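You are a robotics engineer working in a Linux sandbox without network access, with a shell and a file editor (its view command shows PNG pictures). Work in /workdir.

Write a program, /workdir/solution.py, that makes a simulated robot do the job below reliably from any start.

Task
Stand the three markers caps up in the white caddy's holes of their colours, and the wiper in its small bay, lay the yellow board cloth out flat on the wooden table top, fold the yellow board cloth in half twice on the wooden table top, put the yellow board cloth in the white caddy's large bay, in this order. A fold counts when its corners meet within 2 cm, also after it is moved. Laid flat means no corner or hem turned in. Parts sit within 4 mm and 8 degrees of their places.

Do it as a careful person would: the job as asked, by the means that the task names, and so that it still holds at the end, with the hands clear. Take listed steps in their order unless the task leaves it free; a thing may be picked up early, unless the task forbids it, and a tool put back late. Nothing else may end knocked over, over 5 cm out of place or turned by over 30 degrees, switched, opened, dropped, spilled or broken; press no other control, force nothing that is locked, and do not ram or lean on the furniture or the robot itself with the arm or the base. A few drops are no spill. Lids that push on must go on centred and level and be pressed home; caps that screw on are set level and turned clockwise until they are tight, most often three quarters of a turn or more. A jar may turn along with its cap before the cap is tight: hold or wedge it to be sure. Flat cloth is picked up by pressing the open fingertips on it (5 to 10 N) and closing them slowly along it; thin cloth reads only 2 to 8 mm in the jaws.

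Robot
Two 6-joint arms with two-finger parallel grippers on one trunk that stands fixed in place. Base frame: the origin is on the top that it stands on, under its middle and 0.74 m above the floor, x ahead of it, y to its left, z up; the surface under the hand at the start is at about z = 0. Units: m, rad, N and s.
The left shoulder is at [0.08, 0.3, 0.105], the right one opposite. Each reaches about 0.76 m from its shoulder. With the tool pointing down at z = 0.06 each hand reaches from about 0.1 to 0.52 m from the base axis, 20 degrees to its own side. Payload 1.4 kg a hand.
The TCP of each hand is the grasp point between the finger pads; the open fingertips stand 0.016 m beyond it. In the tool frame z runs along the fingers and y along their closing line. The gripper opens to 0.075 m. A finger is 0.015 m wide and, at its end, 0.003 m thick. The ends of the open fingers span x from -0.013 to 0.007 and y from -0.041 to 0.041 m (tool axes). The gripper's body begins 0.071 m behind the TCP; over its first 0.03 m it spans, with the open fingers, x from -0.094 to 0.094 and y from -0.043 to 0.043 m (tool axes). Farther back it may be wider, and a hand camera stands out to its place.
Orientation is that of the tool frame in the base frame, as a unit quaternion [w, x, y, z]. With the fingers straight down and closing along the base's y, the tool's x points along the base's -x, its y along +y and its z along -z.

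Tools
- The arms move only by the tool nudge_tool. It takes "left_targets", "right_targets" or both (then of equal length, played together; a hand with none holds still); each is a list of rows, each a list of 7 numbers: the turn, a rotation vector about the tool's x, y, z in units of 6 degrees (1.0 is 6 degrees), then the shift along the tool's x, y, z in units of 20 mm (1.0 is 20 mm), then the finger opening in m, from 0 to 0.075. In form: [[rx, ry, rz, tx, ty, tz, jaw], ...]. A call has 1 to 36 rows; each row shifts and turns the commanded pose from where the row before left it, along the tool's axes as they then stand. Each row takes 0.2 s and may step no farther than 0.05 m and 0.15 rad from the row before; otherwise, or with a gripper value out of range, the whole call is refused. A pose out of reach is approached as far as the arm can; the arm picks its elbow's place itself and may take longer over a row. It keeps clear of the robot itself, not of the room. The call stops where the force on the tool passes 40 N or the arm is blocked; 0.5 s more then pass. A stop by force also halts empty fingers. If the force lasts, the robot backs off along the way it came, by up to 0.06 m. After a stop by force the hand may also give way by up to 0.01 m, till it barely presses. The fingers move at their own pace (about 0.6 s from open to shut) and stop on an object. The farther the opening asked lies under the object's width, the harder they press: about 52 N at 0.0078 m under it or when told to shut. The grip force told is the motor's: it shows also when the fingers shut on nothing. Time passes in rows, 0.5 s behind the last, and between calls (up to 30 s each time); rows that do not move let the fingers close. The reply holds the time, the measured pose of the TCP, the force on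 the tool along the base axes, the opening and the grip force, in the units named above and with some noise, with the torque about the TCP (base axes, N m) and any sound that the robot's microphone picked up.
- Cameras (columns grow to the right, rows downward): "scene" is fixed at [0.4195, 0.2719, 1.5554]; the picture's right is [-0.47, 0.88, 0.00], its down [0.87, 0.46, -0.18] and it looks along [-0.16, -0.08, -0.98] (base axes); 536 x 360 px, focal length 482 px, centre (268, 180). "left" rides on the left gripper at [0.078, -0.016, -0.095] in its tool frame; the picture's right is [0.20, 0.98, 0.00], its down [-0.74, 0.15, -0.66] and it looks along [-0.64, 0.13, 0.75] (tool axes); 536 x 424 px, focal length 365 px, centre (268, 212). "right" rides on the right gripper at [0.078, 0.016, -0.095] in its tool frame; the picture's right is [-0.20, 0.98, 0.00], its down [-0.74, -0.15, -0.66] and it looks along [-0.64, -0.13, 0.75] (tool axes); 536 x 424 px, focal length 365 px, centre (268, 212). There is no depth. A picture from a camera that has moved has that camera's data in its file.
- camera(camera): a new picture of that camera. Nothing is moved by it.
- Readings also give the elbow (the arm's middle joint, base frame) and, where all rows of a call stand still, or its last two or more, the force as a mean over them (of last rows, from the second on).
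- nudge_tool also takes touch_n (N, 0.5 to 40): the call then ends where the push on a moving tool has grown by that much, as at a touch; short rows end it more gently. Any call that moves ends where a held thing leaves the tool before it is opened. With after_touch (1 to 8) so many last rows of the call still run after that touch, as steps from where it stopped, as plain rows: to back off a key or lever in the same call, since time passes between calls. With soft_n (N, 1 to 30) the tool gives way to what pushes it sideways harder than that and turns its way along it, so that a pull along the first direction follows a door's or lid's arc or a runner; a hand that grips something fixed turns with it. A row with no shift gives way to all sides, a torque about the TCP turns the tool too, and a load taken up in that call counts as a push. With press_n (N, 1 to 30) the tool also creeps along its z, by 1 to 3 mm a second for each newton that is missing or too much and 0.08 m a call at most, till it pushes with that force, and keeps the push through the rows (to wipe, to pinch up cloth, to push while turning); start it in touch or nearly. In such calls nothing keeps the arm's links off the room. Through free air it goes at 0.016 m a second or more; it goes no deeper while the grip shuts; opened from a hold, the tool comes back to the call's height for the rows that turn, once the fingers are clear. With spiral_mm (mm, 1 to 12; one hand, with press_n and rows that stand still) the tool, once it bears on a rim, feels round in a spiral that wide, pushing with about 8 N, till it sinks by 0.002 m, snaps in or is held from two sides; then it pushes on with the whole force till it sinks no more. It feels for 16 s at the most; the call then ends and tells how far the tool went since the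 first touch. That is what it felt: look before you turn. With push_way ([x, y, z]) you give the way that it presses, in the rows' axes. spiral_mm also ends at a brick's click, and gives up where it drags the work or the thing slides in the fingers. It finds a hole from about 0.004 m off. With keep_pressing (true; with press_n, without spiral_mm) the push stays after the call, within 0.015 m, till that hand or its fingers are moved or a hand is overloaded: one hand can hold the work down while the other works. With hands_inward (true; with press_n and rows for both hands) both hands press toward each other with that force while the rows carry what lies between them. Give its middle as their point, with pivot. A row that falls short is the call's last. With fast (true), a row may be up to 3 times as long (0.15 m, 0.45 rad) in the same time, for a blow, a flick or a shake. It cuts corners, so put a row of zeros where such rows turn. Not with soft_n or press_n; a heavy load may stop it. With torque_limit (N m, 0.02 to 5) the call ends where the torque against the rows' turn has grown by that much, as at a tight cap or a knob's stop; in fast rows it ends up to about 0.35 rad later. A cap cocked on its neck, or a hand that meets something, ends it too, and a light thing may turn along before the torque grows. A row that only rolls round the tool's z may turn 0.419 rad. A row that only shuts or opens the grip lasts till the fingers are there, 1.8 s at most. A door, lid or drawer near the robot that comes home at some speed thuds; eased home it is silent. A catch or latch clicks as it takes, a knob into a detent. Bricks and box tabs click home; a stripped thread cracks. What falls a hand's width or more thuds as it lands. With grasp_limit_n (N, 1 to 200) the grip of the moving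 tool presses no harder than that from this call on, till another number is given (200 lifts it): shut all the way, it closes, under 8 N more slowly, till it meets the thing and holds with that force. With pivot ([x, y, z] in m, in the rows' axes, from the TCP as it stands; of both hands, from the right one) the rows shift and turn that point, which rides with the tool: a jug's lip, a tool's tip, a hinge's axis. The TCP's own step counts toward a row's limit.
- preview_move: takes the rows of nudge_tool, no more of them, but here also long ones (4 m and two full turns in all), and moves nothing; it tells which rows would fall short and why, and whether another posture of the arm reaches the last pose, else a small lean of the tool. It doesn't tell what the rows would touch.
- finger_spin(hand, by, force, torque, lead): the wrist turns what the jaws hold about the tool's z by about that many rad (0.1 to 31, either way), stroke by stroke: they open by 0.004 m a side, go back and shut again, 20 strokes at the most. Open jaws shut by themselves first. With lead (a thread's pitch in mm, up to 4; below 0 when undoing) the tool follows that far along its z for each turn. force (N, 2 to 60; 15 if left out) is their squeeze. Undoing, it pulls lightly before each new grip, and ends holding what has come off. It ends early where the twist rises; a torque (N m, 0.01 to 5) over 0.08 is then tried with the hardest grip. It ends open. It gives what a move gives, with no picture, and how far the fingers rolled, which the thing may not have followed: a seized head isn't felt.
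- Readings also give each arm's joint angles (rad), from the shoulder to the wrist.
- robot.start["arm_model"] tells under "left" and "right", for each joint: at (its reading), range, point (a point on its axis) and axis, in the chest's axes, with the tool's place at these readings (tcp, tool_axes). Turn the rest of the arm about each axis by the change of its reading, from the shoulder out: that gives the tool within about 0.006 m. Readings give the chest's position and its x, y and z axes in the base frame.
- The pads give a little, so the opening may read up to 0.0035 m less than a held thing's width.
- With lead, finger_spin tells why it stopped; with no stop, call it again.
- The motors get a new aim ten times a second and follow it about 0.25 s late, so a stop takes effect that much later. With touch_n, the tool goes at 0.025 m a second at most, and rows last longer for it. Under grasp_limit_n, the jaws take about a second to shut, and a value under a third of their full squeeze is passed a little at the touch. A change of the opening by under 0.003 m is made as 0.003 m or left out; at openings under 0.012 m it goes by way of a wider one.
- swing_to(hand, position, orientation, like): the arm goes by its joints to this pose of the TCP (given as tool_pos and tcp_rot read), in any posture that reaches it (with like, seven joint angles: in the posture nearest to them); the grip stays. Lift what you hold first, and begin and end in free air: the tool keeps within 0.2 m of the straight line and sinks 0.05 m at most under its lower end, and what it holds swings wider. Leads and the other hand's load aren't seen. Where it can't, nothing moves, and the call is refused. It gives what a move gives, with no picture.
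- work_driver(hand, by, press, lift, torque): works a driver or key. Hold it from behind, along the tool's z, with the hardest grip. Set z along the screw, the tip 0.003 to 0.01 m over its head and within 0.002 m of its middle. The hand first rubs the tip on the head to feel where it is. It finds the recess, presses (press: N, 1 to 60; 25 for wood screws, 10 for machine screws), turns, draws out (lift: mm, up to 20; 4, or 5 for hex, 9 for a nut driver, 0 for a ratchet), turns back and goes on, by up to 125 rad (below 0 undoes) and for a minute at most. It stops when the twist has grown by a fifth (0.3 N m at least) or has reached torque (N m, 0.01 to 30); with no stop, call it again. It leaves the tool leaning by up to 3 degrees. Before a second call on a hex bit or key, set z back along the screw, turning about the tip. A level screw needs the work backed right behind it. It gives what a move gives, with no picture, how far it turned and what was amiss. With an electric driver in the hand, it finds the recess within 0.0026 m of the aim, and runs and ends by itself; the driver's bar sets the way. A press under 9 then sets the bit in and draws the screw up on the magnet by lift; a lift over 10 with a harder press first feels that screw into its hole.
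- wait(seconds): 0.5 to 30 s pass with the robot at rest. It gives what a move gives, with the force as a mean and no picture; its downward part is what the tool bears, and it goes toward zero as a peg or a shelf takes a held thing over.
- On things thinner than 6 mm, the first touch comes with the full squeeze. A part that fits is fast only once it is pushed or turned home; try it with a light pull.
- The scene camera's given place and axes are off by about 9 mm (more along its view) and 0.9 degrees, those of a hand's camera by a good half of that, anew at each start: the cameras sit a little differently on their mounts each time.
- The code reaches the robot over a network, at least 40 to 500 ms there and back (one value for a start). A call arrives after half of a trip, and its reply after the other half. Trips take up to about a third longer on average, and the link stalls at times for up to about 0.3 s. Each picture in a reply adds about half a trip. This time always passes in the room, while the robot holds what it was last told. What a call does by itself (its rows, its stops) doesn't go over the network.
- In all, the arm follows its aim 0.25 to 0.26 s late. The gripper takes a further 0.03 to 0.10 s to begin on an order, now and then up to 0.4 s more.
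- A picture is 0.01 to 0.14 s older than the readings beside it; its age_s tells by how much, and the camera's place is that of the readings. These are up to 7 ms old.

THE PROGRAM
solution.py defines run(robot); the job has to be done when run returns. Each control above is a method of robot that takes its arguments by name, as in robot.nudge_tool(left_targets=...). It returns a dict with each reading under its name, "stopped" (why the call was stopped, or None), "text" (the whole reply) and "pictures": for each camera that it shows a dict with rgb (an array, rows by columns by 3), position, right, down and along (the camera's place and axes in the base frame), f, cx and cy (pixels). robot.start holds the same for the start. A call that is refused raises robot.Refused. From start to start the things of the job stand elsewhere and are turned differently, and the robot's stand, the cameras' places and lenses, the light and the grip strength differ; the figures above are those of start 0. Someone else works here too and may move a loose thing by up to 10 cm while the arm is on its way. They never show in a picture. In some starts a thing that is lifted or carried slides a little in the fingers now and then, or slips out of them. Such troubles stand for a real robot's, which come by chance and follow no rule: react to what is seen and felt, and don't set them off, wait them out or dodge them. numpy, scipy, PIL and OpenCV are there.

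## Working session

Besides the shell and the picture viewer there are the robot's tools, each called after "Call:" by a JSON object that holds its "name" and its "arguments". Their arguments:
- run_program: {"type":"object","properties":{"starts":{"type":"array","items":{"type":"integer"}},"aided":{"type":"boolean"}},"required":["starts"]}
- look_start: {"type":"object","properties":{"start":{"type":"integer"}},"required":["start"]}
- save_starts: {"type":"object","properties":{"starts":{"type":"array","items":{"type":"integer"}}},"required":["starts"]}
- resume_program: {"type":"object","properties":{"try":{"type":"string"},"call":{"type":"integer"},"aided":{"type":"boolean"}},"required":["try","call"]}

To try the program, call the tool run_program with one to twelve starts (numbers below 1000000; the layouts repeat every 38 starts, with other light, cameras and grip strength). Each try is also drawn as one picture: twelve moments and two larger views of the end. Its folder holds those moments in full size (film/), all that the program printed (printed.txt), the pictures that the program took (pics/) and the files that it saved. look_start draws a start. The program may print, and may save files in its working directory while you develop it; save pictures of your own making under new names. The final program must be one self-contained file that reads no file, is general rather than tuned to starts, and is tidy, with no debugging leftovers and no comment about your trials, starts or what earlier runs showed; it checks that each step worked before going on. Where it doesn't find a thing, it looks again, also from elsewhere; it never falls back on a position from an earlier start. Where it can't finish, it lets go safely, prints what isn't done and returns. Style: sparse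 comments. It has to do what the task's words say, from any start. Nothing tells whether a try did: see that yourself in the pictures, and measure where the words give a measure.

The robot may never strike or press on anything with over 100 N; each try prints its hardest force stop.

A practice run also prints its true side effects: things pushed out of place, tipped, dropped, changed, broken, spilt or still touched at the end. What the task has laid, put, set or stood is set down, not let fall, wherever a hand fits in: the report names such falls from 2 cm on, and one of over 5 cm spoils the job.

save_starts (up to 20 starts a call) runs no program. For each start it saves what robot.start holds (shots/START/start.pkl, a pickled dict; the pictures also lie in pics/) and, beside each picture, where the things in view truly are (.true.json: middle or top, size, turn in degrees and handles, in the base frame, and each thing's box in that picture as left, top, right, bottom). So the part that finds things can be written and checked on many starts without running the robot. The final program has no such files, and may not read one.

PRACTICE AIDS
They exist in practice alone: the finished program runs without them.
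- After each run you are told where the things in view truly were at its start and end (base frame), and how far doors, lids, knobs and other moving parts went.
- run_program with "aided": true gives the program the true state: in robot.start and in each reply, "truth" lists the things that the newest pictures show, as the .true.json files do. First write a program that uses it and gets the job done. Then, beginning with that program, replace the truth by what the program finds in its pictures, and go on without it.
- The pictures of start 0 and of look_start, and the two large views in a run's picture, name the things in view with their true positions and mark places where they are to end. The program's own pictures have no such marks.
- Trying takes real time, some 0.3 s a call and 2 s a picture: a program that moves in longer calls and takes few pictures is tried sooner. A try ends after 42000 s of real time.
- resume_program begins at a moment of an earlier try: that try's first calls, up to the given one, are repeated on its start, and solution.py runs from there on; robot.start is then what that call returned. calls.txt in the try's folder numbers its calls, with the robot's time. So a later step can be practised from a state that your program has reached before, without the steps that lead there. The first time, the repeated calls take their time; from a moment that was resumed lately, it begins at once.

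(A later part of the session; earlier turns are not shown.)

View /workdir/view/a.png

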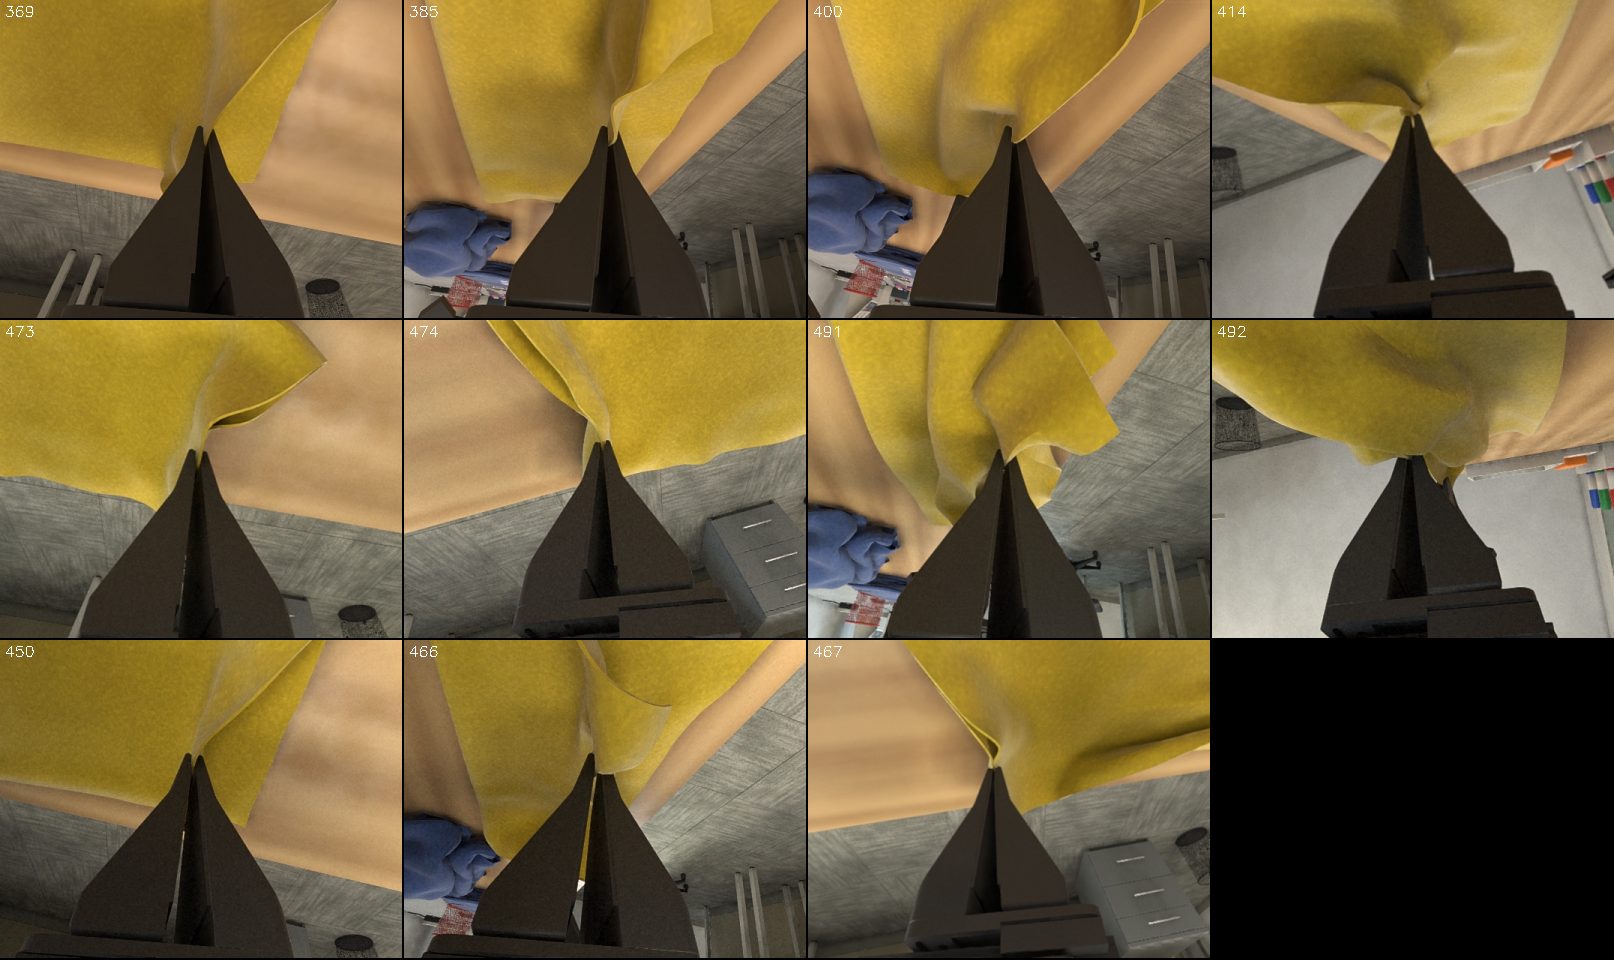

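```bash
cd /workdir; cat dev/src/h_outline.py dev/src/i_hands.py
```

```text
CLOTH_SIDE = 0.295
TABLE = Plan((-0.05, 0.65), (-0.3, 0.9), 0.002)


def top_view(views, colours, z):
    """How like the colours each cell of the table is, and how far off the nearest camera that saw it was."""
    total, weights = 0, 1e-9
    for view in views:
        eye = view.camera.position
        weight = (TABLE.draw(view, view.clear, z) > 0.99) / ((TABLE.x - eye[0]) ** 2 + (TABLE.y - eye[1]) ** 2 + eye[2] ** 2) ** 4
        total = total + weight * TABLE.draw(view, np.max([view.likeness(colour) for colour in colours], 0), z)
        weights = weights + weight
    return total / weights, np.float32(weights ** -0.125)


class Corner:
    """A corner of the cloth's outline: its tip, the ways along its edges and into it, and where these edges would meet."""

    def __init__(self, tip, lines):
        self.tip, self.edges, self.apex = tip, [way for _, way in lines], crossing(lines)[0]
        self.inward = unit(sum(self.edges))
        self.is_square = abs(self.edges[0] @ self.edges[1]) < 0.35


class Outline:
    """The cloth's outline on the table, pieced together from views."""

    def __init__(self, views, z=0.002):
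        yellow, ranges = top_view(views, ["yellow"], z)
        self.mask = cv2.morphologyEx(np.uint8(yellow > 0.5), cv2.MORPH_OPEN, np.ones((3, 3), np.uint8))
        contours = cv2.findContours(cv2.morphologyEx(self.mask, cv2.MORPH_CLOSE, np.ones((7, 7), np.uint8)),
                                    cv2.RETR_EXTERNAL, cv2.CHAIN_APPROX_NONE)[0]
        cells = max(contours, key=cv2.contourArea)[:, 0] if contours else np.zeros((1, 2), np.int32)
        self.share = cv2.contourArea(cells) * (TABLE.step / CLOTH_SIDE) ** 2
        self.found = self.share > 0.015
        cells = ndimage.gaussian_filter1d(cells.astype(float), 1.0, axis=0, mode="wrap")
        closed = np.r_[cells, cells[:1]]
        lengths = np.r_[0, np.cumsum(np.linalg.norm(np.diff(closed, axis=0), axis=1))]
        cells = np.stack([np.interp(np.arange(0, lengths[-1] + 1e-6, 1.0), lengths, column) for column in closed.T], 1)
        self.points = np.c_[TABLE.to_table(cells), np.zeros(len(cells))]
        self.ranges = sample(cv2.dilate(ranges, np.ones((5, 5), np.uint8)), cells, 10.0)
        self.seen = self.ranges < 2

    def stretch(self, index, steps):
        return (index + steps) % len(self.points)

    def inward(self, index):
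        behind, ahead = self.points[self.stretch(index, np.array([-12, 12]))]
        return unit(np.cross(ahead - behind, UP))

    def corner(self, index, steps=range(3, 20)):
        lines = []
        for sign in (-1, 1):
            points = self.points[self.stretch(index, sign * np.array(steps))]
            way = np.linalg.svd(points - points.mean(0), full_matrices=False)[2][0]
            lines.append((points.mean(0), way * np.sign(way @ (points[-1] - points[0]))))
        return Corner(self.points[index], lines)

    def tip(self, way):
        """The corner that reaches farthest this way, or None if it is not in sight."""
        index = int(np.argmax(self.points @ way))
        return self.corner(index) if self.found and self.seen[self.stretch(index, np.arange(-4, 5))].all() else None

    def apex(self, way):
        """The exact place of the square corner that reaches farthest this way, or None."""
        index = int(np.argmax(self.points @ way))
        corner = self.corner(index, range(5, 28))
        return corner.apex if self.found and corner.is_square and self.seen[self.stretch(index, np.arange(-28, 29))].all() else None

    def edge(self, near, inward, radius=0.03):
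        """Where the outline crosses the line that runs inward through this point, or None."""
        offsets = self.points[self.seen] - at_height(near, 0)
        along = offsets[(np.abs(offsets @ np.cross(UP, inward)) < 0.012) & (np.abs(offsets @ inward) < radius)] @ inward
        return at_height(near, 0) + inward * np.median(along) if self.found and len(along) > 2 else None

    def left_behind(self, before, way):
        """How much is still covered of the first 3 cm that the cloth covered before, seen along this way."""
        first = TABLE.x * way[0] + TABLE.y * way[1] < (before.points @ way).min() + 0.03
        return np.sum(first * before.mask * self.mask) * TABLE.step ** 2

    def quad(self, ahead):
        """The four outermost corners, for sides that run about along and across this way."""
        angle = rad(cv2.minAreaRect(np.float32(self.points[:, :2] * 1000))[2])
        ahead = heading(bearing(ahead) + wrap(angle - bearing(ahead), np.pi / 2))
        return Quad(self, [int(np.argmax(self.points @ (x * ahead + y * np.cross(UP, ahead))))
                           for x, y in ((-1, 1), (-1, -1), (1, -1), (1, 1))])


def cloth_middle(view):
    outline = Outline([view])
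    return outline.points.mean(0) if outline.share > 0.06 else None


class Quad:
    """Corners: near left, near right, far right, far left. Side k runs from corner k to the next one."""

    def __init__(self, outline, indices):
        self.share, self.corners = outline.share, outline.points[indices]
        self.middle = self.corners.mean(0)
        self.blunts = np.array([distance(outline.corner(index, range(12, 36)).apex, outline.points[index]) for index in indices])
        sides = np.roll(self.corners, -1, 0) - self.corners
        self.lengths = np.linalg.norm(sides, axis=1)
        self.along = sides / (self.lengths[:, None] + 1e-9)
        self.inward = np.cross(UP, self.along)
        self.ahead = unit(self.inward[0] - self.inward[2])
        self.skews = np.abs(np.arcsin((self.along * np.roll(self.along, 1, 0)).sum(1).clip(-1, 1)))
        depths = np.abs(((outline.points[:, None] - self.corners) * self.inward).sum(2))
        self.dents = np.array([depths[depths.argmin(1) == k, k].max(initial=0) for k in range(4)])

    def on_side(self, k, inset):
        """The point of side k that is this far from its first corner or, below zero, from its second one."""
        return self.corners[(k + (inset < 0)) % 4] + self.along[k] * inset

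    def measures(self, depth, width, slack, dent):
        """Whether it is a rectangle of this size."""
        return (np.abs(self.lengths - [width, depth, width, depth]).max() < slack and self.dents.max() < dent
                and self.skews.max() < rad(10))


FINGER_END = np.array([0.003, 0, TIP])
UPRIGHT = STILL = np.zeros(3)
WRIST_TURN = rad(102)
V = dict(press=6, slow=0, offset=0, sweep=0.012, depth2=0.031, gap2=0.005, tilt2=5, inset2=0.06, depth1=0.015, peek=lambda *a: None)


def tips_of(arm):
    return apply(arm.pose, FINGER_END)


def tilt_of(arm):
    """The turn that takes an upright hand to this one the shortest way."""
    fingers = arm.pose[:3, 2]
    return unit(np.cross(-UP, fingers)) * np.arccos(np.clip(-fingers[2], -1, 1))


def yaw_of(arm):
    return bearing(-rot(-tilt_of(arm)) @ arm.pose[:3, 0])


def toward(way, angle):
    """The tilt that swings the fingertips this way."""
    return np.cross(way, UP) * angle


def with_tips_at(point, axes):
    return frame(point - axes @ FINGER_END, axes)


def holds_cloth(arm):
    return arm.jaw == 0 and arm.width > 0.0009 and arm.squeeze > 4


def hanging_tip(view, line):
    """Where the lowest point of the hanging cloth is seen, as far off as this upright line, and how wide the cloth looks
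    just above it; or None. Cloth seen at a glancing angle is as pale as wood, so only what is above the horizon counts."""
    camera = view.camera
    way, rays = at_height(line - camera.position, 0), camera.rays(np.dstack(np.indices(view.clear.shape)[::-1]))
    points = camera.position + rays * (way @ way / np.maximum(rays @ way, 1e-6))[..., None]
    aside = (points - line) @ np.cross(UP, unit(way))
    zone = (view.clear > 0.5) & (np.abs(aside) < 0.13) & (points[..., 2] > camera.position[2] - 0.004)
    labels, count = ndimage.label(zone & (view.likeness("yellowish") > 0.5))
    cloth = (labels > 0) & (np.bincount(labels[view.likeness("yellow") > 0.5], minlength=count + 1)[labels] >= 30)
    if not cloth.any():
        return None
    points, aside = points[cloth], aside[cloth]
    lowest = points[:, 2].argmin()
    band = (np.abs(points[:, 2] - points[lowest, 2] - 0.018) < 0.002) & (np.abs(aside - aside[lowest]) < 0.04)
    return points[lowest], np.ptp(aside[band]) if band.any() else 0.0


def edge_on(sights):
    """The yaw along which a flap looks narrowest, from ways that it was seen along and its widths."""
    yaws = rad(np.arange(0, 180, 5))
    shapes = np.abs(np.sin(yaws[:, None] - [bearing(way) for _, way, _ in sights])) + 0.15
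    return yaws[np.argmax(shapes @ [width for *_, width in sights] / np.linalg.norm(shapes, axis=1))]


class Grasp:
    """Where to take the cloth: across a point of its outline, closing along the way inward. One fingertip comes down
    on the table, a gap before the outline, the other one so deep on the cloth. With no yaw given it may close askew."""

    def __init__(self, point, inward, depth, gap=0.005, tilt=rad(3.5), yaw=None, lean=0.0):
        self.point, self.inward, self.yaw, self.lean = point, inward, yaw, lean
        self.jaw, self.gap, self.tilt = depth + gap, gap, tilt

    def poses(self, arm):
        out, is_free = unit(self.point - arm.base), self.yaw is None
        wanted = bearing(out) if is_free else self.yaw
        options = (product((0, 15, -15, 30, -30, 45, -45), (0, 5, -5, 10, -10, 15, 20, 25, -15, -20), (0, 180)) if is_free
                   else product((0, 10, -10, 20, -20), range(0, 25, 4), [0]))
        for turn, lean, flip in rad(sorted(options, key=lambda option: np.abs(option) @ [1.5, 1.2, 0.1])):
            inward = rot(turn * UP) @ self.inward
            yaw = wanted + wrap(bearing(inward) + np.pi / 2 - wanted, np.pi) + flip
            axes = rot(toward(inward, self.tilt)) @ pointing(UP, yaw, self.lean + lean)[:3, :3]
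            yield with_tips_at(self.point - inward * self.gap + axes[:, 1] * np.sign(axes[:, 1] @ inward) * self.jaw / 2, axes)


class Hands:
    """Looks at, pinches and carries cloth."""

    def __init__(self, bench):
        self.bench, self.body = bench, bench.body
        self.left, self.right = bench.left, bench.right

    def postures(self, arm, rows):
        """Joint readings for rows of fingertip position, yaw and tilt, leaning outward by as little more as it takes."""
        route, lean = [arm.joints], 0.0
        for row in rows:
            out, axes = unit(at_height(row, 0) - arm.base), rot(row[4:]) @ pointing(UP, row[3])[:3, :3]
            for lean in np.arange(max(lean - rad(7.5), 0), rad(116), rad(2.5)):
                joints = arm.solve(with_tips_at(row[:3], rot(toward(out, lean)) @ axes), route[-1], 0.06)
                if joints is not None:
                    break
            else:
                raise Setback(f"the {arm.side} hand cannot reach {np.round(row[:3], 2)}")
            route.append(joints)
        return route

    def carry(self, routes, speed=0.15):
        """Moves the fingertips in straight lines through each arm's list of (point, yaw, tilt)."""
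        stops = {arm: np.array([np.hstack(stop) for stop in [(tips_of(arm), yaw_of(arm), tilt_of(arm))] + route])
                 for arm, route in routes.items()}
        counts = np.max([np.linalg.norm(np.diff(rows[:, :3], axis=0), axis=1) for rows in stops.values()], 0) // 0.03 + 1
        joints = {}
        for arm, rows in stops.items():
            out = np.array([bearing(row[:3] - arm.base) for row in rows])
            rows[:, 3] = out + wrap(rows[:, 3] - out)
            rows[1:, 3] = np.clip(rows[:, 3], out - WRIST_TURN, out + WRIST_TURN)[1:]
            joints[arm] = self.postures(arm, np.concatenate([np.linspace(a, b, int(count) + 1)[1:]
                                                             for a, b, count in zip(rows, rows[1:], counts)]))
        holding, done = [arm for arm in routes if holds_cloth(arm)], 0
        for _ in range(3):
            stopped = self.body.follow({arm: route[min(done + 1, len(route) - 1):] for arm, route in joints.items()}, speed)
            if not all(map(holds_cloth, holding)):
                raise Setback("the cloth slipped out")
            if not stopped:
                return
            done = int(np.argmin(sum(np.linalg.norm(np.subtract(route, arm.joints), axis=1) for arm, route in joints.items())))
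        raise Setback(stopped)

    def shift(self, arms, step):
        self.carry({arm: [(tips_of(arm) + step, yaw_of(arm), tilt_of(arm))] for arm in arms})

    def let_go(self, arms, jaw=0.04, back=STILL):
        """Opens the jaws and lifts the hands. Moving back meanwhile gives a hem room to spring flat."""
        for arm in arms:
            arm.jaw = jaw
        if back.any():
            self.body.play({arm: [shifted(arm.read_pose, back * share) for share in (0.4, 0.8, 1, 1)] for arm in arms}, [0, 0.45, 0.8, 1])
        else:
            self.body.grip({arm: jaw for arm in arms})
        self.shift(arms, 0.05 * UP + back)

    def scoop(self, grasps, z=0.002, follow=0.0):
        """Takes the cloth; a hand that has closed on nothing tries again, a little deeper.
        Returns the outline as the scene camera saw it just before."""
        missed, before = grasps, None
        for _ in range(3):
            poses = self.hover(missed, z)
            before = before or Outline([self.look()], z)
            self.pinch(missed, poses, follow)
            missed = {arm: grasp for arm, grasp in grasps.items() if not holds_cloth(arm)}
            if not missed:
                return before
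            for grasp in missed.values():
                grasp.jaw += 0.004
        raise Setback("the fingers closed on nothing")

    def hover(self, grasps, z):
        """Brings the open hands over their grasps and looks where the outline is. Returns the poses to press in."""
        poses, hovers = {}, {}
        for arm, grasp in grasps.items():
            for pose in grasp.poses(arm):
                hovers[arm] = arm.solve(shifted(pose, 0.028 * UP), margin=0.04)
                if hovers[arm] is not None and arm.solve(pose, hovers[arm]) is not None:
                    poses[arm], arm.jaw = pose, grasp.jaw
                    break
            else:
                raise Setback(f"the {arm.side} hand cannot reach the cloth")
        self.body.travel(hovers)
        for arm, grasp in grasps.items():
            point = Outline([self.look(arm)], z).edge(grasp.point, grasp.inward)
            if point is None:
                raise Setback("the cloth has moved")
            poses[arm], grasp.point = shifted(poses[arm], point - grasp.point), point
        return poses

    def pinch(self, grasps, poses, follow):
        """Presses the open fingertips down, closes them slowly, following inward meanwhile if asked, and lifts them a little."""
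        body = self.body
        body.glide({arm: [shifted(pose, 0.01 * UP), shifted(pose, -0.003 * UP)] for arm, pose in poses.items()}, 0.07)
        press = dict(press_n=V["press"], push_way=unit(sum(-pose[2, :3] for pose in poses.values())).tolist())
        body.grip({arm: arm.jaw for arm in poses}, 2, **press)
        for arm, grasp in grasps.items():
            grasp.point = at_height(tips_of(arm), 0) + grasp.inward * ((grasp.point - tips_of(arm)) @ grasp.inward)
        shares = np.arange(1, 5) / 4 if follow else np.ones(1)
        if V["slow"]:
            widest = max(arm.jaw for arm in poses)
            body.play({arm: [arm.read_pose] * V["slow"] for arm in poses}, np.linspace(1, 0.0125 / min(arm.jaw for arm in poses), V["slow"] + 1)[1:], **press)
        stopped = body.play({arm: [shifted(arm.read_pose, grasp.inward * share * follow) for share in shares]
                             for arm, grasp in grasps.items()}, np.r_[1 - 0.8 * shares[:-1], 0], **press)
        for _ in range(3):
            stopped = stopped and body.grip({arm: 0.0 for arm in poses}, 2, **press)
        # Pressing leaves the aim far under the table top; a call of its own brings it back.
        lift = ((0.012, 0), (0.024, 0.002), (0.034, 0.007))
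        body.play({arm: [shifted(arm.read_pose, height * UP + slack * grasp.inward * (not follow)) for height, slack in lift]
                   for arm, grasp in grasps.items()})

    def catch(self, arm, top):
        """Takes the lowest corner of the cloth that hangs from this point, with the jaws along its faces."""
        tip, out, sights, jammed = top - 0.35 * UP, bearing(top - arm.base), {}, np.inf
        arm.jaw = JAW_OPEN
        for count, turn in enumerate(rad([-25, 10, 45, 10] * 4)):
            self.body.travel({arm: arm.within_reach(pointing(tip - 0.125 * heading(out + turn) + 0.025 * UP, out + turn, rad(75)))})
            view = self.look(arm)
            eye, seen, miss = view.camera.position, hanging_tip(view, tip), np.inf
            if seen is None or seen[0][2] < eye[2]:
                tip = tip + 0.07 * UP if seen is None else seen[0] - 0.04 * UP
            else:
                sights[turn] = (eye, unit(seen[0] - eye), seen[1])
                tip, miss = crossing([sight[:2] for sight in sights.values()]) if len(sights) > 1 else (seen[0], np.inf)
            tip = np.clip(tip, top - [0.12, 0.12, 0.42], top + [0.12, 0.12, -0.2])
            if len(sights) == 3 and miss < 0.006 + 0.0006 * count:
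                yaws = [yaw for yaw in out + rad(np.arange(-45, 56, 5)) if abs(yaw - jammed) > 0.6]
                yaws.sort(key=lambda yaw, best=edge_on(sights.values()): abs(wrap(yaw - best, np.pi)))
                yaw = self.close_on(arm, tip, yaws)
                if holds_cloth(arm):
                    return
                sights, jammed = {}, yaw
        raise Setback("the hanging corner was not caught")

    def close_on(self, arm, tip, yaws):
        """Shuts the jaws on the hanging tip along the first yaw within reach, and returns that. Unless they hold it flat, they let go."""
        for yaw in yaws:
            axes = pointing(UP, yaw, rad(80))[:3, :3]
            grasp, back = (frame(tip - axes @ [0.005, 0, offset], axes) for offset in (0.002, 0.1))
            postures = [arm.solve(pose, margin=0.06) for pose in (grasp, back)]
            if all(joints is not None and self.body.gap(self.left.joints, joints) > ARM_GAP for joints in postures):
                self.body.travel({arm: back})
                self.body.go(arm, grasp, speed=0.08)
                self.body.play({arm: [arm.read_pose] * 4}, [0.75, 0.5, 0.25, 0])
                if not holds_cloth(arm) or arm.width > 0.0045:
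                    self.body.grip({arm: JAW_OPEN})
                    self.body.go(arm, back)
                return yaw
        raise Setback("the hanging corner is out of reach")

    def look(self, arm=None):
        view = self.bench.look(arm)
        for other in (self.left, self.right):
            if other is not arm:
                view.hide(other.skeleton(other.joints), 0.055)
        return view

    def viewpoint(self, arm, point):
        """Joint readings that have the point in the upper half of the picture, clear of the fingers."""
        out, near = bearing(point - arm.base), 0.215 - distance(point[:2], arm.base[:2])
        yaw = out - np.sign(arm.base[1]) * rad(75) * (near > 0)
        for lean in rad(np.arange(0, 60, 3)):
            pose = pointing(0.125 * UP, yaw, lean)
            eye = pose @ arm.mount
            ray = eye[:3, :3] @ [0, -0.28, 1]
            pose = shifted(pose, at_height(point - eye[:3, 3] + ray * eye[2, 3] / ray[2], 0) + max(near, 0) * heading(out))
            joints = arm.solve(pose, margin=0.04)
            if joints is not None:
                return joints
        raise Setback(f"the {arm.side} hand cannot look at {np.round(point, 2)}")

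    def look_at(self, points):
        """A view of each arm's point."""
        postures = {arm: self.viewpoint(arm, point) for arm, point in points.items()}
        if len(points) > 1 and self.body.gap(postures[self.left], postures[self.right]) < ARM_GAP:
            return [view for arm in points for view in self.look_at({arm: points[arm]})]
        for arm in points:
            arm.jaw = JAW_OPEN
        self.body.travel(postures)
        return [self.look(arm) for arm in points]

    def look_around(self, points, divide=0.08):
        """Views of all the points, each by the arm on its side of the divide."""
        queues = {self.left: [p for p in points if p[1] > divide], self.right: [p for p in points if p[1] <= divide]}
        views = []
        while any(queues.values()):
            views += self.look_at({arm: queue.pop(0) for arm, queue in queues.items() if queue})
        return views

    def measure(self, points, z=0.002, divide=0.08):
        """The cloth's whole outline. The looks begin at these points."""
        views, visited = self.look_around(points, divide), list(points)
        if not views or not Outline(views).found:
            self.look()
            self.bench.views = self.bench.views[:1]
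            visited.append(self.bench.search("cloth", cloth_middle, ["yellow"]))
            views += self.look_around(visited[-1:], divide)
        for _ in range(5):
            outline = Outline(views, z)
            blind = outline.points[outline.ranges > 0.4]
            novelty = np.linalg.norm(blind[:, None] - visited, axis=2).min(1)
            if len(blind) < 12 or novelty.max() < 0.05:
                break
            visited.append(blind[np.argsort(novelty)[len(blind) * 3 // 4]])
            views += self.look_around(visited[-1:], divide)
        return Outline(views, z)

    def find_tip(self, arm, way, near):
        """The corner of the cloth that reaches farthest this way."""
        views = []
        for _ in range(5):
            views += self.look_at({arm: near})
            outline = Outline(views)
            corner = outline.tip(way)
            if corner is not None and distance(corner.tip, near) < 0.05:
                return corner
            near = outline.points[np.argmax(outline.points @ way)] if outline.found else near - 0.08 * way
        raise Setback("no corner was found")
```

```bash
cd /workdir; cat dev/src/j_cloth.py dev/src/k_main.py
```

```text
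AHEAD, LEFT = heading(0), heading(np.pi / 2)
HEM_INSET, HEM_LEAN = 0.045, rad(17)
PASSES = 24


def square_at(middle, depth=CLOTH_SIDE, width=CLOTH_SIDE):
    return [middle + AHEAD * x * depth / 2 + LEFT * y * width / 2 for x, y in ((-1, 1), (-1, -1), (1, -1), (1, 1))]


class Cloth:
    """Spreads, folds and stows the cloth."""

    def __init__(self, bench):
        self.bench, self.body, self.hands = bench, bench.body, Hands(bench)
        self.left, self.right = bench.left, bench.right
        self.spot, self.table_edge, self.setbacks = None, None, 0

    def find_spot(self):
        """Picks the free place, before both arms and at the table's far edge, where the cloth is to lie."""
        views = self.hands.look_at({self.left: np.array([0.42, 0.2, 0]), self.right: np.array([0.3, -0.06, 0])})
        bare, ranges = top_view(views, ["wood", "yellow"], 0.0)
        blocked = cv2.morphologyEx(np.uint8((bare < 0.5) & (ranges < 2)), cv2.MORPH_OPEN, np.ones((5, 5), np.uint8)) > 0
        beyond = np.where(blocked & (TABLE.x > 0.35), TABLE.x, 0.5).min(1)
        self.table_edge = float(np.median(beyond[np.abs(TABLE.y[:, 0] - 0.15) < 0.1]))
        x = self.table_edge - 0.017 - CLOTH_SIDE / 2
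        clutter = TABLE.y[blocked & (np.abs(TABLE.x - x) < CLOTH_SIDE / 2) & (TABLE.y < 0.02)]
        self.spot = np.array([x, max(0.1, clutter.max(initial=-1) + 0.012 + CLOTH_SIDE / 2), 0])

    def lay(self, span, turning, aside=0.0):
        """Lets the cloth hang from both hands and draws it over the table's edge onto its spot."""
        hands, left, right, (x, y, _) = self.hands, self.left, self.right, self.spot + aside * LEFT
        start, line = (tips_of(left) + tips_of(right)) / 2, bearing(tips_of(left) - tips_of(right))
        yaws = {arm: yaw_of(arm) + (np.pi / 2 - line) * (arm in turning) for arm in (left, right)}
        out, near = self.table_edge + 0.055, x - CLOTH_SIDE / 2 + 0.018

        def abreast(*middles):
            return {arm: [(middle + sign * LEFT * span / 2, yaws[arm], toward(-sign * LEFT, HEM_LEAN)) for middle in middles]
                    for arm, sign in ((left, 1), (right, -1))}

        halfway = heading((line + np.pi / 2) / 2) * span / 2
        lifts = {arm: [(at_height(start + sign * halfway, 0.16), yaw_of(arm), toward(-sign * unit(halfway), HEM_LEAN))]
                 for arm, sign in ((left, 1), (right, -1))}
        hands.carry({arm: lifts[arm] + route for arm, route in abreast((0.42, y, 0.34), (out, y, 0.34)).items()}, 0.2)
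        hands.carry(abreast((out, y, 0.17), (near + 0.03, y, 0.025), (near, y, 0.012)), 0.2)
        hands.let_go([left, right], 0.03, -0.012 * AHEAD)

    def first_hold(self, outline, way):
        """A grasp on the outline, toward this way but within easy reach and away from the markers."""
        points = outline.points
        reach = np.linalg.norm(points - self.left.base, axis=1)
        flaws = [0.17 - reach, reach - 0.42, points[:, 0] - self.table_edge + 0.03]
        flaws += [0.17 - np.linalg.norm(points[:, :2] - post[:2], axis=1) for post in self.body.posts]
        best = int(np.argmax(points @ way))
        steps = np.abs(wrap(np.arange(len(points)) - best - V["offset"] - 40 * (outline.share > 0.45), len(points)))
        index = int(np.argmin(steps * TABLE.step + 10 * np.maximum(flaws, 0).sum(0)))
        return Grasp(points[index], outline.inward(index), 0.028, 0.007, rad(4))

    def unfurl(self, outline, way):
        """Hung from any point, the cloth ends in a corner; hung from both of them, in a corner next to that one."""
        hands, left, right, (x, y, _) = self.hands, self.left, self.right, self.spot
        self.body.park(right)
        hands.scoop({left: self.first_hold(outline, way)})
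        top = self.spot + [0.025, 0, 0.56]
        hands.carry({left: [(at_height(tips_of(left), 0.25), yaw_of(left), UPRIGHT), (top, bearing(top - left.base), UPRIGHT)]}, 0.22)
        hands.catch(right, tips_of(left))
        reach, out = heading(rad(80)) * min(distance(tips_of(left), tips_of(right)) - 0.03, 0.3) / 2, self.table_edge + 0.07
        for middles in ([(x + 0.1, y + 0.07, 0.34), (out, y + 0.06, 0.32)], [(out, y + 0.06, 0.16), (x - 0.11, y + 0.08, 0.03)]):
            hands.carry({left: [(middle + reach, 0.0, UPRIGHT) for middle in middles],
                         right: [(middle - reach, rad(80), toward(heading(1.2), rad(25))) for middle in middles]}, 0.2)
        hands.let_go([left])
        third = hands.find_tip(left, np.cross(unit(reach), UP), np.array([x + 0.08, y + 0.04, 0]))
        hem = max(third.edges, key=lambda edge: edge @ (tips_of(right) - third.tip))
        hands.scoop({left: Grasp(third.tip + 0.04 * hem, unit(third.inward - hem * (third.inward @ hem)), 0.024)})
        self.lay(min(distance(tips_of(left), tips_of(right)) + 0.01, CLOTH_SIDE - 0.07), [left], 0.025)

    def hem_grasps(self, quad, side):
        """Both hands on the near or the far hem, away from its corners so that these stay flat."""
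        return {arm: Grasp(quad.on_side(side, sign * HEM_INSET), quad.inward[side], 0.024 if side else V["depth1"],
                           yaw=bearing(sign * quad.along[side]), lean=HEM_LEAN)
                for arm, sign in ((self.left, 1 - side), (self.right, side - 1))}

    def spread(self, outline, quad, turn):
        """Lays the cloth anew from its better hem or, if it is bunched, from scratch."""
        flaws = {side: abs(quad.lengths[side] - CLOTH_SIDE) + quad.dents[side] + 0.01 * (side == 0) for side in (0, 2)}
        side = sorted(flaws, key=flaws.get)[self.setbacks // 2 % 2]
        if quad.share > 0.6 and flaws[side] < 0.07 and self.setbacks < 4:
            self.hands.scoop(self.hem_grasps(quad, side))
            span = max(distance(tips_of(self.left), tips_of(self.right)), min(quad.lengths[side], CLOTH_SIDE) - 2 * HEM_INSET)
            self.lay(span, [self.left, self.right])
        else:
            self.unfurl(outline, heading(rad([0, -50, 40][turn % 3])))

    def fold_over(self, quad, side, grasps, short, z):
        """Lays this side on the opposite one. The hem comes to lie so far beyond the fingertips, which stop short by that."""
        hands, way, along = self.hands, unit(quad.inward[side] - quad.inward[side - 2]), quad.along[side]
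        before = hands.scoop(grasps, z)
        insets = {arm: min((grasp.point - quad.corners[[side, side - 3]]) @ along, key=abs) for arm, grasp in grasps.items()}
        ends = {arm: quad.on_side(side - 2, -inset) - way * short for arm, inset in insets.items()}
        yaws = {arm: yaw_of(arm) for arm in grasps}

        def swing(*places):
            hands.carry({arm: [(grasp.point + (ends[arm] - grasp.point) * share + height * UP, yaws[arm],
                                toward(along * np.sign(insets[arm]), grasp.lean)) for share, height in places]
                         for arm, grasp in grasps.items()}, 0.13)

        swing((0.12, 0.04))
        V["peek"](self, grasps)
        swing((0.27, 0.077), (0.5, 0.1))
        halfway = Outline([hands.look()], z)
        if halfway.left_behind(before, way) > 5e-4:
            swing((0.27, 0.07), (0.1, 0.03), (0.06, 0.011))
            hands.let_go(list(grasps), back=-0.012 * way)
            raise Setback("a layer was left behind")
        for arm, inset in insets.items():
            old, new = (outline.apex(way - along * np.sign(inset)) for outline in (before, halfway))
            if old is not None and new is not None and distance(old, new) < 0.05:
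                ends[arm] += new - old
        swing((0.7, 0.08), (0.95, 0.033), (1.0, 0.011))
        hands.let_go(list(grasps), back=V["sweep"] * way)

    def fold_once(self, quad):
        """Lays the near half on the far half."""
        self.fold_over(quad, 0, self.hem_grasps(quad, 0), 0.016, 0.002)

    def fold_again(self, strip):
        """Lays the left half on the right half."""
        self.body.park(self.right)
        depth = V["depth2"]
        self.fold_over(strip, 3, {self.left: Grasp(strip.on_side(3, V["inset2"]), strip.inward[3], depth, V["gap2"], rad(V["tilt2"]))}, max(depth - 0.009, 0.016), 0.004)

    def stow(self, packet):
        """Draws the folded cloth by its spine over the rim and into the bay."""
        hands, arm = self.hands, self.left
        self.bench.caddy_in(self.bench.look_over(arm, apply(self.bench.caddy, LARGE_BAY), back=0.13))
        bay, across = apply(self.bench.caddy, LARGE_BAY * [1, 1, 0]), self.bench.caddy[:3, 1]
        hands.scoop({arm: Grasp(packet.on_side(3, packet.lengths[3] / 2), packet.inward[3], 0.025, 0.011, rad(9))}, 0.008, 0.01)
        way = across * np.sign(across[1])
        yaw = yaw_of(arm) + wrap(bearing(way) - bearing(-packet.inward[3]))
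        first = (tips_of(arm) + 0.03 * UP - 0.02 * packet.inward[3], yaw_of(arm), UPRIGHT)
        hands.carry({arm: [first] + [(bay + way * s + z * UP, yaw, UPRIGHT) for s, z in ((-0.25, 0.04), (-0.13, 0.06), (-0.03, 0.06))]})
        hands.carry({arm: [(bay + way * s + z * UP, yaw, UPRIGHT) for s, z in ((0.03, 0.04), (0.05, 0.018))]}, 0.08)
        hands.let_go([arm], 0.03)
        return bay

    def is_stowed(self, outline):
        inside = apply(inverse(self.bench.caddy), outline.points) - LARGE_BAY
        return outline.share > 0.18 and np.abs(inside[:, :2]).max() < BAY_HALF + 0.008

    def set_down(self):
        """Draws whatever is still held onto the table and takes the hands off it."""
        arms = [self.left, self.right]
        high = [arm for arm in arms if holds_cloth(arm) and tips_of(arm)[2] > 0.07]
        with suppress(Setback):
            if len(high) == 1:
                self.body.park(self.right if self.left in high else self.left)
        with suppress(Setback):
            if high:
                middle = np.mean([tips_of(arm) for arm in high], 0)
                places = {arm: self.spot + 0.8 * at_height(tips_of(arm) - middle, 0) for arm in high}
                self.hands.carry({arm: [(at_height(place, middle[2]), yaw_of(arm), UPRIGHT),
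                                        (at_height(place - 0.1 * AHEAD, 0.04), yaw_of(arm), UPRIGHT)] for arm, place in places.items()})
        with suppress(Setback):
            self.hands.let_go(arms)

    def put_away(self, looks=(), folds=0):
        """Measures the cloth, takes the step that its shape calls for, and so on till it lies folded in the bay."""
        half, unfurled = CLOTH_SIDE / 2, 0
        if self.spot is None:
            self.find_spot()
        for _ in range(PASSES):
            try:
                outline = self.hands.measure(looks, (0.002, 0.004, 0.008)[folds], -0.1 if folds else 0.08)
                quad = outline.quad(AHEAD)
                looks = square_at(self.spot - 0.03 * AHEAD, 0.23, 0.26)
                if folds == 2 and self.is_stowed(outline):
                    return
                if folds == 2 and quad.measures(half, half, 0.03, 0.025) and self.setbacks < 4:
                    looks = [self.stow(quad)]
                elif folds and quad.measures(half, CLOTH_SIDE, 0.025, 0.025) and self.setbacks < 4:
                    self.fold_again(quad)
                    folds, looks = 2, [quad.corners[2] - 0.07 * AHEAD + 0.04 * LEFT]
                elif self.is_flat(quad) and self.is_handy(quad):
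                    self.fold_once(quad)
                    folds, looks = 1, list(quad.corners[2:] - 0.08 * AHEAD)
                else:
                    folds, unfurled = 0, unfurled + 1
                    self.spread(outline, quad, unfurled - 1)
                self.setbacks = 0
            except Setback:
                self.setbacks += 1
                self.set_down()
        raise Failed("the cloth could not be folded and put away")

    def is_flat(self, quad):
        return quad.measures(CLOTH_SIDE, CLOTH_SIDE, 0.02, 0.016) and quad.share > 0.92 and quad.blunts.max() < 0.012

    def is_handy(self, quad):
        xs = quad.corners[:, 0]
        return np.abs(quad.corners - square_at(self.spot)).max() < 0.055 and xs.min() > 0.172 and xs.max() < self.table_edge + 0.005


def run(robot):
    bench = Bench(robot)
    parts, cloth = Parts(bench), Cloth(bench)
    steps = {"standing the markers in their holes": lambda: [parts.stand_marker(colour) for colour in bench.hole_colours[::-1]],
             "putting the wiper in its bay": parts.stow_wiper,
             "spreading, folding and stowing the cloth": cloth.put_away}
    try:
        bench.survey()
        for name in list(steps):
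            steps[name]()
            del steps[name]
    except (Failed, robot.Refused) as error:
        print(f"Stopped: {error}. Not done: {'; '.join(steps)}.")
        with suppress(Failed, robot.Refused):
            parts.put_back()
            cloth.set_down()
    with suppress(Failed, robot.Refused):
        bench.body.park(bench.left, bench.right)
```

```bash
cd /workdir; cat dev/src/a_base.py dev/src/b_motion.py
```

```text
"""Tidies markers, a wiper and a board cloth into a caddy with a two-armed robot."""
from contextlib import suppress
from copy import copy
from functools import partial
from itertools import cycle, product

import cv2
import numpy as np
from scipy import ndimage
from scipy.optimize import least_squares
from scipy.spatial.transform import Rotation

UP = np.array([0.0, 0.0, 1.0])
DOWN = np.diag([-1.0, 1.0, -1.0])
JOINTS = [0, 1, 3, 4, 5, 6]
JAW_OPEN = 0.075
TIP = 0.016
rad = np.radians


class Failed(Exception):
    """A step could not be done."""


class Setback(Failed):
    """Something went amiss that another try may mend."""


def rot(vector):
    return cv2.Rodrigues(np.array(vector, float))[0]


def rotvec(matrix):
    return Rotation.from_matrix(matrix).as_rotvec()


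def nearest_rotation(matrix):
    u, _, v = np.linalg.svd(matrix)
    return u @ v


def unit(vector):
    return np.asarray(vector, float) / (np.linalg.norm(vector) + 1e-12)


def distance(a, b):
    return float(np.linalg.norm(np.subtract(a, b)))


def wrap(angle, period=2 * np.pi):
    return (angle + period / 2) % period - period / 2


def bearing(vector):
    return float(np.arctan2(vector[1], vector[0]))


def heading(angle):
    return np.array([np.cos(angle), np.sin(angle), 0.0])


def at_height(point, z):
    return np.array([point[0], point[1], z], float)


def crossing(lines):
    """The point nearest to these lines, each a point and a way, and how far they miss it."""
    planes, start = [np.eye(3) - np.outer(way, way) for _, way in lines], lines[-1][0]
    pull = sum(plane @ (point - start) for plane, (point, _) in zip(planes, lines))
    nearest = start + np.linalg.lstsq(sum(planes), pull, rcond=1e-6)[0]
    return nearest, max(np.linalg.norm(plane @ (nearest - point)) for plane, (point, _) in zip(planes, lines))


def frame(position, axes):
    pose = np.eye(4)
    pose[:3, :3], pose[:3, 3] = axes, position
    return pose


def flat_frame(x, y, yaw, z=0.0):
    return frame([x, y, z], rot(yaw * UP))


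def twist(vector):
    return frame(vector[3:6], rot(vector[:3]))


def inverse(pose):
    return frame(-pose[:3, :3].T @ pose[:3, 3], pose[:3, :3].T)


def apply(pose, points):
    return np.asarray(points, float) @ pose[:3, :3].T + pose[:3, 3]


def shifted(pose, shift):
    return frame(pose[:3, 3] + shift, pose[:3, :3])


def blend(a, b, share):
    turn = rotvec(a[:3, :3].T @ b[:3, :3])
    return frame(a[:3, 3] + share * (b[:3, 3] - a[:3, 3]), a[:3, :3] @ rot(share * turn))


def pointing(position, yaw, lean=0.0):
    """Tool pose with the fingers down, leaning forward along yaw; the jaws close across yaw."""
    return frame(position, rot(yaw * UP) @ rot([0, -lean, 0]) @ DOWN)


class Camera:
    def __init__(self, pose, picture):
        self.pose, self.f = pose, picture["f"]
        self.centre = np.array([picture["cx"], picture["cy"]]) - 0.5
        self.position = pose[:3, 3]

    def project(self, points):
        local = (np.asarray(points, float) - self.position) @ self.pose[:3, :3]
        return local[..., :2] / np.maximum(local[..., 2:], 1e-3) * self.f + self.centre

    def rays(self, pixels):
        flat = (np.asarray(pixels, float) - self.centre) / self.f
        return np.concatenate([flat, np.ones_like(flat[..., :1])], -1) @ self.pose[:3, :3].T

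    def on_plane(self, pixels, z):
        rays = self.rays(pixels)
        return self.position + rays * (z - self.position[2]) / np.minimum(rays[..., 2:], -1e-3)


def given_pose(picture):
    axes = np.array([picture["right"], picture["down"], picture["along"]]).T
    return frame(picture["position"], nearest_rotation(axes))


class Arm:
    """Kinematics of one arm. Its offsets (six of the joints, three of the base) and its camera mount get calibrated."""

    def __init__(self, side, start):
        model, chest = start["arm_model"][side], np.array(start["chest position"])
        self.side = side
        self.at = np.array(model["at"])[JOINTS]
        self.limits = np.array(model["range"])[JOINTS]
        self.points = np.array(model["point"])[JOINTS] + chest
        self.axes = np.array([unit(a) for a in np.array(model["axis"])[JOINTS]])
        self.home = frame(model["tcp"] + chest, nearest_rotation(np.array(model["tool_axes"]).T))
        self.base = at_height(self.points[0], 0.0)
        self.offsets = np.zeros(9)
        self.jaw = start[side + "_width"]
        self.load = np.zeros((0, 3))
        self.read(start)
        self.given_mount = inverse(self.read_pose) @ given_pose(start["pictures"][side])
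        self.mount = self.given_mount

    def read(self, reply):
        w, x, y, z = reply[self.side + "_tcp_rot"]
        self.read_pose = frame(reply[self.side + "_tool_pos"], Rotation.from_quat([x, y, z, w]).as_matrix())
        self.joints = np.array(reply[self.side + "_joint angles"])[JOINTS]
        self.width, self.squeeze = reply[self.side + "_width"], reply[self.side + "_grasp_force"]

    def links(self, joints, offsets):
        pose, points, axes = frame(offsets[6:], np.eye(3)), [], []
        for point, axis, angle in zip(self.points, self.axes, joints + offsets[:6] - self.at):
            points.append(apply(pose, point))
            axes.append(pose[:3, :3] @ axis)
            turn = rot(axis * angle)
            pose = pose @ frame(point - turn @ point, turn)
        return pose @ self.home, np.array(points), np.array(axes)

    def forward(self, joints):
        """The tool's pose as it is read at these joint readings."""
        return self.links(joints, np.zeros(9))[0]

    def true_pose(self, joints):
        return self.links(joints, self.offsets)[0]

    def skeleton(self, joints):
        """Points along the links, the hand and its camera."""
        pose, points, _ = self.links(joints, self.offsets)
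        bends = np.r_[points, apply(pose, [[0, 0, -0.1], [0.1, 0, -0.11], [0, 0, -0.09], [0, 0, -0.02]])]
        return np.concatenate([np.linspace(a, b, int(distance(a, b) / 0.025) + 2) for a, b in zip(bends, bends[1:])])

    def correction(self, joints, offsets=None):
        return self.links(joints, self.offsets if offsets is None else offsets)[0] @ inverse(self.forward(joints))

    @property
    def pose(self):
        return self.correction(self.joints) @ self.read_pose

    @property
    def position(self):
        return self.pose[:3, 3]

    def solve(self, goal, seed=None, margin=0.02):
        """Joint readings that put the true tool at the goal, or None."""
        if seed is None:
            toward = bearing(goal[:3, 3] - self.base) * self.axes[0, 2]
            seed = [toward, 0.5, 1.4, 1.2, 1.57, 0.0]
        joints, sizes = np.array(seed, float), [np.inf] * 4
        for _ in range(40):
            pose, points, axes = self.links(joints, self.offsets)
            error = np.r_[goal[:3, 3] - pose[:3, 3], 0.3 * rotvec(goal[:3, :3] @ pose[:3, :3].T)]
            sizes.append(np.linalg.norm(error))
            if sizes[-1] < 1e-4:
                return joints
            if sizes[-1] > 0.9 * sizes[-5]:
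                break
            jacobian = np.c_[np.cross(axes, pose[:3, 3] - points), 0.3 * axes].T
            step = np.linalg.solve(jacobian.T @ jacobian + 2e-5 * np.eye(6), jacobian.T @ error)
            step *= min(1.0, 0.5 / np.abs(step).max())
            joints = np.clip(joints + step, self.limits[:, 0] + margin, self.limits[:, 1] - margin)
        return None

    def within_reach(self, goal, seed=None, margin=0.05):
        """The goal, leaning away from the arm's base (or back) by as little as it takes to reach it."""
        across = np.cross(unit(at_height(goal[:3, 3], 0.0) - self.base), UP)
        for lean in rad([0, 4, 8, 12, 16, 20, -8, 25, 30, -16, 36, 42, 50, 60, 70]):
            pose = frame(goal[:3, 3], rot(across * lean) @ goal[:3, :3])
            if self.solve(pose, seed, margin) is not None:
                return pose
        raise Setback(f"the {self.side} hand cannot reach {np.round(goal[:3, 3], 2)}")

    def trace(self, poses, joints):
        """Joint readings along straight lines through the poses."""
        route, count = [], 4 if len(poses) < 5 else 1
        for a, b in zip(poses, poses[1:]):
            for k in range(count):
                joints = self.solve(blend(a, b, (k + 1) / count), joints, margin=-0.03)
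                if joints is None:
                    raise Setback(f"the {self.side} hand cannot reach {np.round(b[:3, 3], 2)}")
                route.append(joints)
        return route


CLUTTER_TOP, ARM_GAP = 0.095, 0.125
PARK = {"left": rad(45), "right": rad(5)}
HAND_POINTS = np.array([(x, y * side, z) for side in (-1, 1) for x, y, z in (
    (0, 0.04, TIP), (-0.094, 0.043, -0.071), (0.1, 0.043, -0.071), (0.11, 0.03, -0.11), (-0.04, 0.04, -0.18))])


def as_rows(poses, jaws):
    steps = [inverse(a) @ b for a, b in zip(poses, poses[1:])]
    return [np.r_[rotvec(step[:3, :3]) / rad(6), step[:3, 3] / 0.02, min(jaw, JAW_OPEN)].tolist() for step, jaw in zip(steps, jaws)]


class Body:
    """Moves the arms through true poses and keeps their readings."""

    def __init__(self, robot):
        self.robot = robot
        self.left, self.right = Arm("left", robot.start), Arm("right", robot.start)
        self.reply = robot.start
        self.posts = []

    def call(self, tool, **arguments):
        reply = getattr(self.robot, tool)(**arguments)
        if "clock" in reply:
            self.reply = reply
            self.left.read(reply)
            self.right.read(reply)
        return reply

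    def play(self, paths, openings=None, **options):
        """Runs paths of read poses, one row a pose. Returns why it stopped early, or None."""
        rows = {}
        for arm, path in paths.items():
            jaws = [arm.jaw] * len(path) if openings is None else arm.jaw * np.array(openings)
            rows[arm.side + "_targets"], arm.jaw = as_rows([arm.read_pose] + path, jaws), jaws[-1]
        for first in range(0, len(next(iter(rows.values()))), 36):
            stopped = self.call("nudge_tool", **{k: v[first:first + 36] for k, v in rows.items()}, **options)["stopped"]
            if stopped:
                return stopped
        return None

    def follow(self, routes, speed, spin=0.66, **options):
        """Runs equally long lists of joint readings together, in rows that start and end softly."""
        curves = {arm: [arm.read_pose] + [arm.forward(joints) for joints in route] for arm, route in routes.items()}
        cost = np.max([[max(distance(a[:3, 3], b[:3, 3]) / speed, np.linalg.norm(rotvec(a[:3, :3].T @ b[:3, :3])) / spin, 1e-6)
                        for a, b in zip(curve, curve[1:])] for curve in curves.values()], 0)
        times = np.r_[0, np.cumsum(cost)]
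        count = int(np.ceil(times[-1] / 0.2))
        weights = np.ones(count + 1 if count > 1 else 1)
        weights[[0, -1]] = 0.5
        marks = np.interp(np.cumsum(weights) / weights.sum() * times[-1], times, np.arange(len(times)))
        indices = np.minimum(marks.astype(int), len(cost) - 1)
        stopped = self.play({arm: [blend(curve[i], curve[i + 1], m - i) for i, m in zip(indices, marks)]
                             for arm, curve in curves.items()}, **options)
        if not stopped and max(distance(arm.read_pose[:3, 3], curve[-1][:3, 3]) for arm, curve in curves.items()) > 0.035:
            return "the arm fell short"
        return stopped

    def glide(self, routes, speed=0.15, **options):
        """Straight lines through the true poses of each arm's route."""
        return self.follow({arm: arm.trace([arm.pose] + route, arm.joints) for arm, route in routes.items()}, speed, **options)

    def go(self, arm, *route, speed=0.15, **options):
        return self.glide({arm: list(route)}, speed, **options)

    def allows(self, arm, route):
        """Whether the hand can follow the route, with room to spare toward its base."""
        route = [shifted(pose, 0.008 * unit(arm.base - at_height(pose[:3, 3], 0))) for pose in route]
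        try:
            poses = [arm.forward(joints) for joints in arm.trace([arm.pose] + route, arm.joints)]
        except Setback:
            return False
        rows = as_rows([arm.read_pose] + poses, [arm.jaw] * len(poses))
        return "short" not in self.robot.preview_move(**{arm.side + "_targets": rows})["text"]

    def miss(self, arm, goal):
        """How far, seen from above, the load or else the TCP is from where the goal would have it."""
        points = arm.load if len(arm.load) else np.zeros((1, 3))
        return np.linalg.norm((apply(arm.pose, points) - apply(goal, points))[:, :2], axis=1).max()

    def settle(self, arm, goal, tolerance=0.001, tries=4):
        """Friction holds each joint back, but by the same amount whenever it comes from the same side."""
        route = arm.trace([arm.pose, goal, shifted(goal, -0.01 * UP)], arm.joints)
        joints, side = route[3], np.sign(route[-1] - route[3])
        if np.abs(joints - arm.joints).max() > 0.06:
            self.follow({arm: route[:3] + [joints - 0.02 * side]}, 0.1)
        for _ in range(tries):
            self.play({arm: [arm.forward(joints - back * side) for back in (0.018, 0.018, 0.011, 0.005, 0)]})
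            if self.miss(arm, goal) < tolerance and abs(arm.position[2] - goal[2, 3]) < 0.003:
                break

    def grip(self, jaws, rows=1, **options):
        for arm, jaw in jaws.items():
            arm.jaw = jaw
        return self.play({arm: [arm.read_pose] * rows for arm in jaws}, **options)

    def gap(self, left, right):
        """The distance between the arms at these joint readings."""
        return np.linalg.norm(self.left.skeleton(left)[:, None] - self.right.skeleton(right), axis=2).min()

    def headroom(self, arm, joints):
        """How far the hand and its load are above whatever may stand on the table."""
        points = apply(arm.true_pose(joints), np.r_[HAND_POINTS, arm.load])
        tops = np.full(len(points), CLUTTER_TOP)
        for post in self.posts:
            tops = np.maximum(tops, post[2] + np.minimum(0.015, 0.15 - 1.4 * np.linalg.norm(points[:, :2] - post[:2], axis=1)))
        return float((points[:, 2] - tops).min())

    def rise(self, arm, joints):
        """Joint readings on the way straight up from these ones until the hand is clear."""
        route, start = [joints], arm.true_pose(joints)
        for height in np.arange(0.015, 0.2, 0.015):
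            if self.headroom(arm, route[-1]) > 0:
                break
            pose = arm.within_reach(shifted(start, UP * height), route[-1], margin=0.0)
            route.append(arm.solve(pose, route[-1], margin=0.0))
        return route

    def passage(self, arm, start, goal):
        """Joint readings that lead up from the start, over everything and down to the goal."""
        up, down = self.rise(arm, start), self.rise(arm, goal)[::-1]
        shares = np.linspace(0, 1, 21)[1:-1, None]
        for hump in np.arange(0, 0.8, 0.05):
            over = up[-1] + shares * (down[0] - up[-1]) - hump * np.sin(np.pi * shares) * np.eye(6)[1]
            if min(self.headroom(arm, joints) for joints in over) > -0.005:
                break
        return up[1:] + list(over) + down

    def rehearse(self, legs):
        """The routes for these goals in turn, and how near they bring the arms to each other."""
        now, plan, gaps = {arm: arm.joints for arm in (self.left, self.right)}, [], []
        for leg in legs:
            routes = {arm: self.passage(arm, now[arm], goal) for arm, goal in leg.items()}
            longest = max(map(len, routes.values()))
            plan.append({arm: route + route[-1:] * (longest - len(route)) for arm, route in routes.items()})
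            for k in range(longest):
                now.update({arm: route[k] for arm, route in plan[-1].items()})
                gaps.append(self.gap(*now.values()))
        return min(gaps), plan

    def parking(self, arm):
        return arm.solve(pointing(arm.base + 0.2 * heading(PARK[arm.side]) + 0.14 * UP, PARK[arm.side], 0.2))

    def travel(self, goals, speed=0.22):
        """Takes each arm to a pose or to joint readings, from free air to free air. An empty hand gives way."""
        goals = {arm: goal if np.ndim(goal) == 1 else arm.solve(goal) for arm, goal in goals.items()}
        if any(goal is None for goal in goals.values()):
            raise Setback("a place is out of reach")
        singly = [{arm: goal} for arm, goal in goals.items()]
        orders = [[goals]] + [singly, singly[::-1]] * (len(goals) > 1)
        orders += [[{arm: self.parking(arm)}] + sorted(singly, key=lambda leg: arm in leg)
                   for arm in (self.right, self.left) if arm.jaw > 0 and list(goals) != [arm]]
        for _ in range(3):
            plans = []
            for legs in orders:
                plans.append(self.rehearse(legs))
                if plans[-1][0] > min(ARM_GAP, self.gap(self.left.joints, self.right.joints) - 0.005):
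                    break
            stopped = None
            for routes in max(plans, key=lambda plan: plan[0])[1]:
                stopped = stopped or self.follow(routes, speed)
            if not stopped:
                return
        raise Setback(f"an arm was stopped on its way: {stopped}")

    def park(self, *arms):
        for arm in arms:
            arm.jaw = JAW_OPEN
        self.travel({arm: self.parking(arm) for arm in arms})
```

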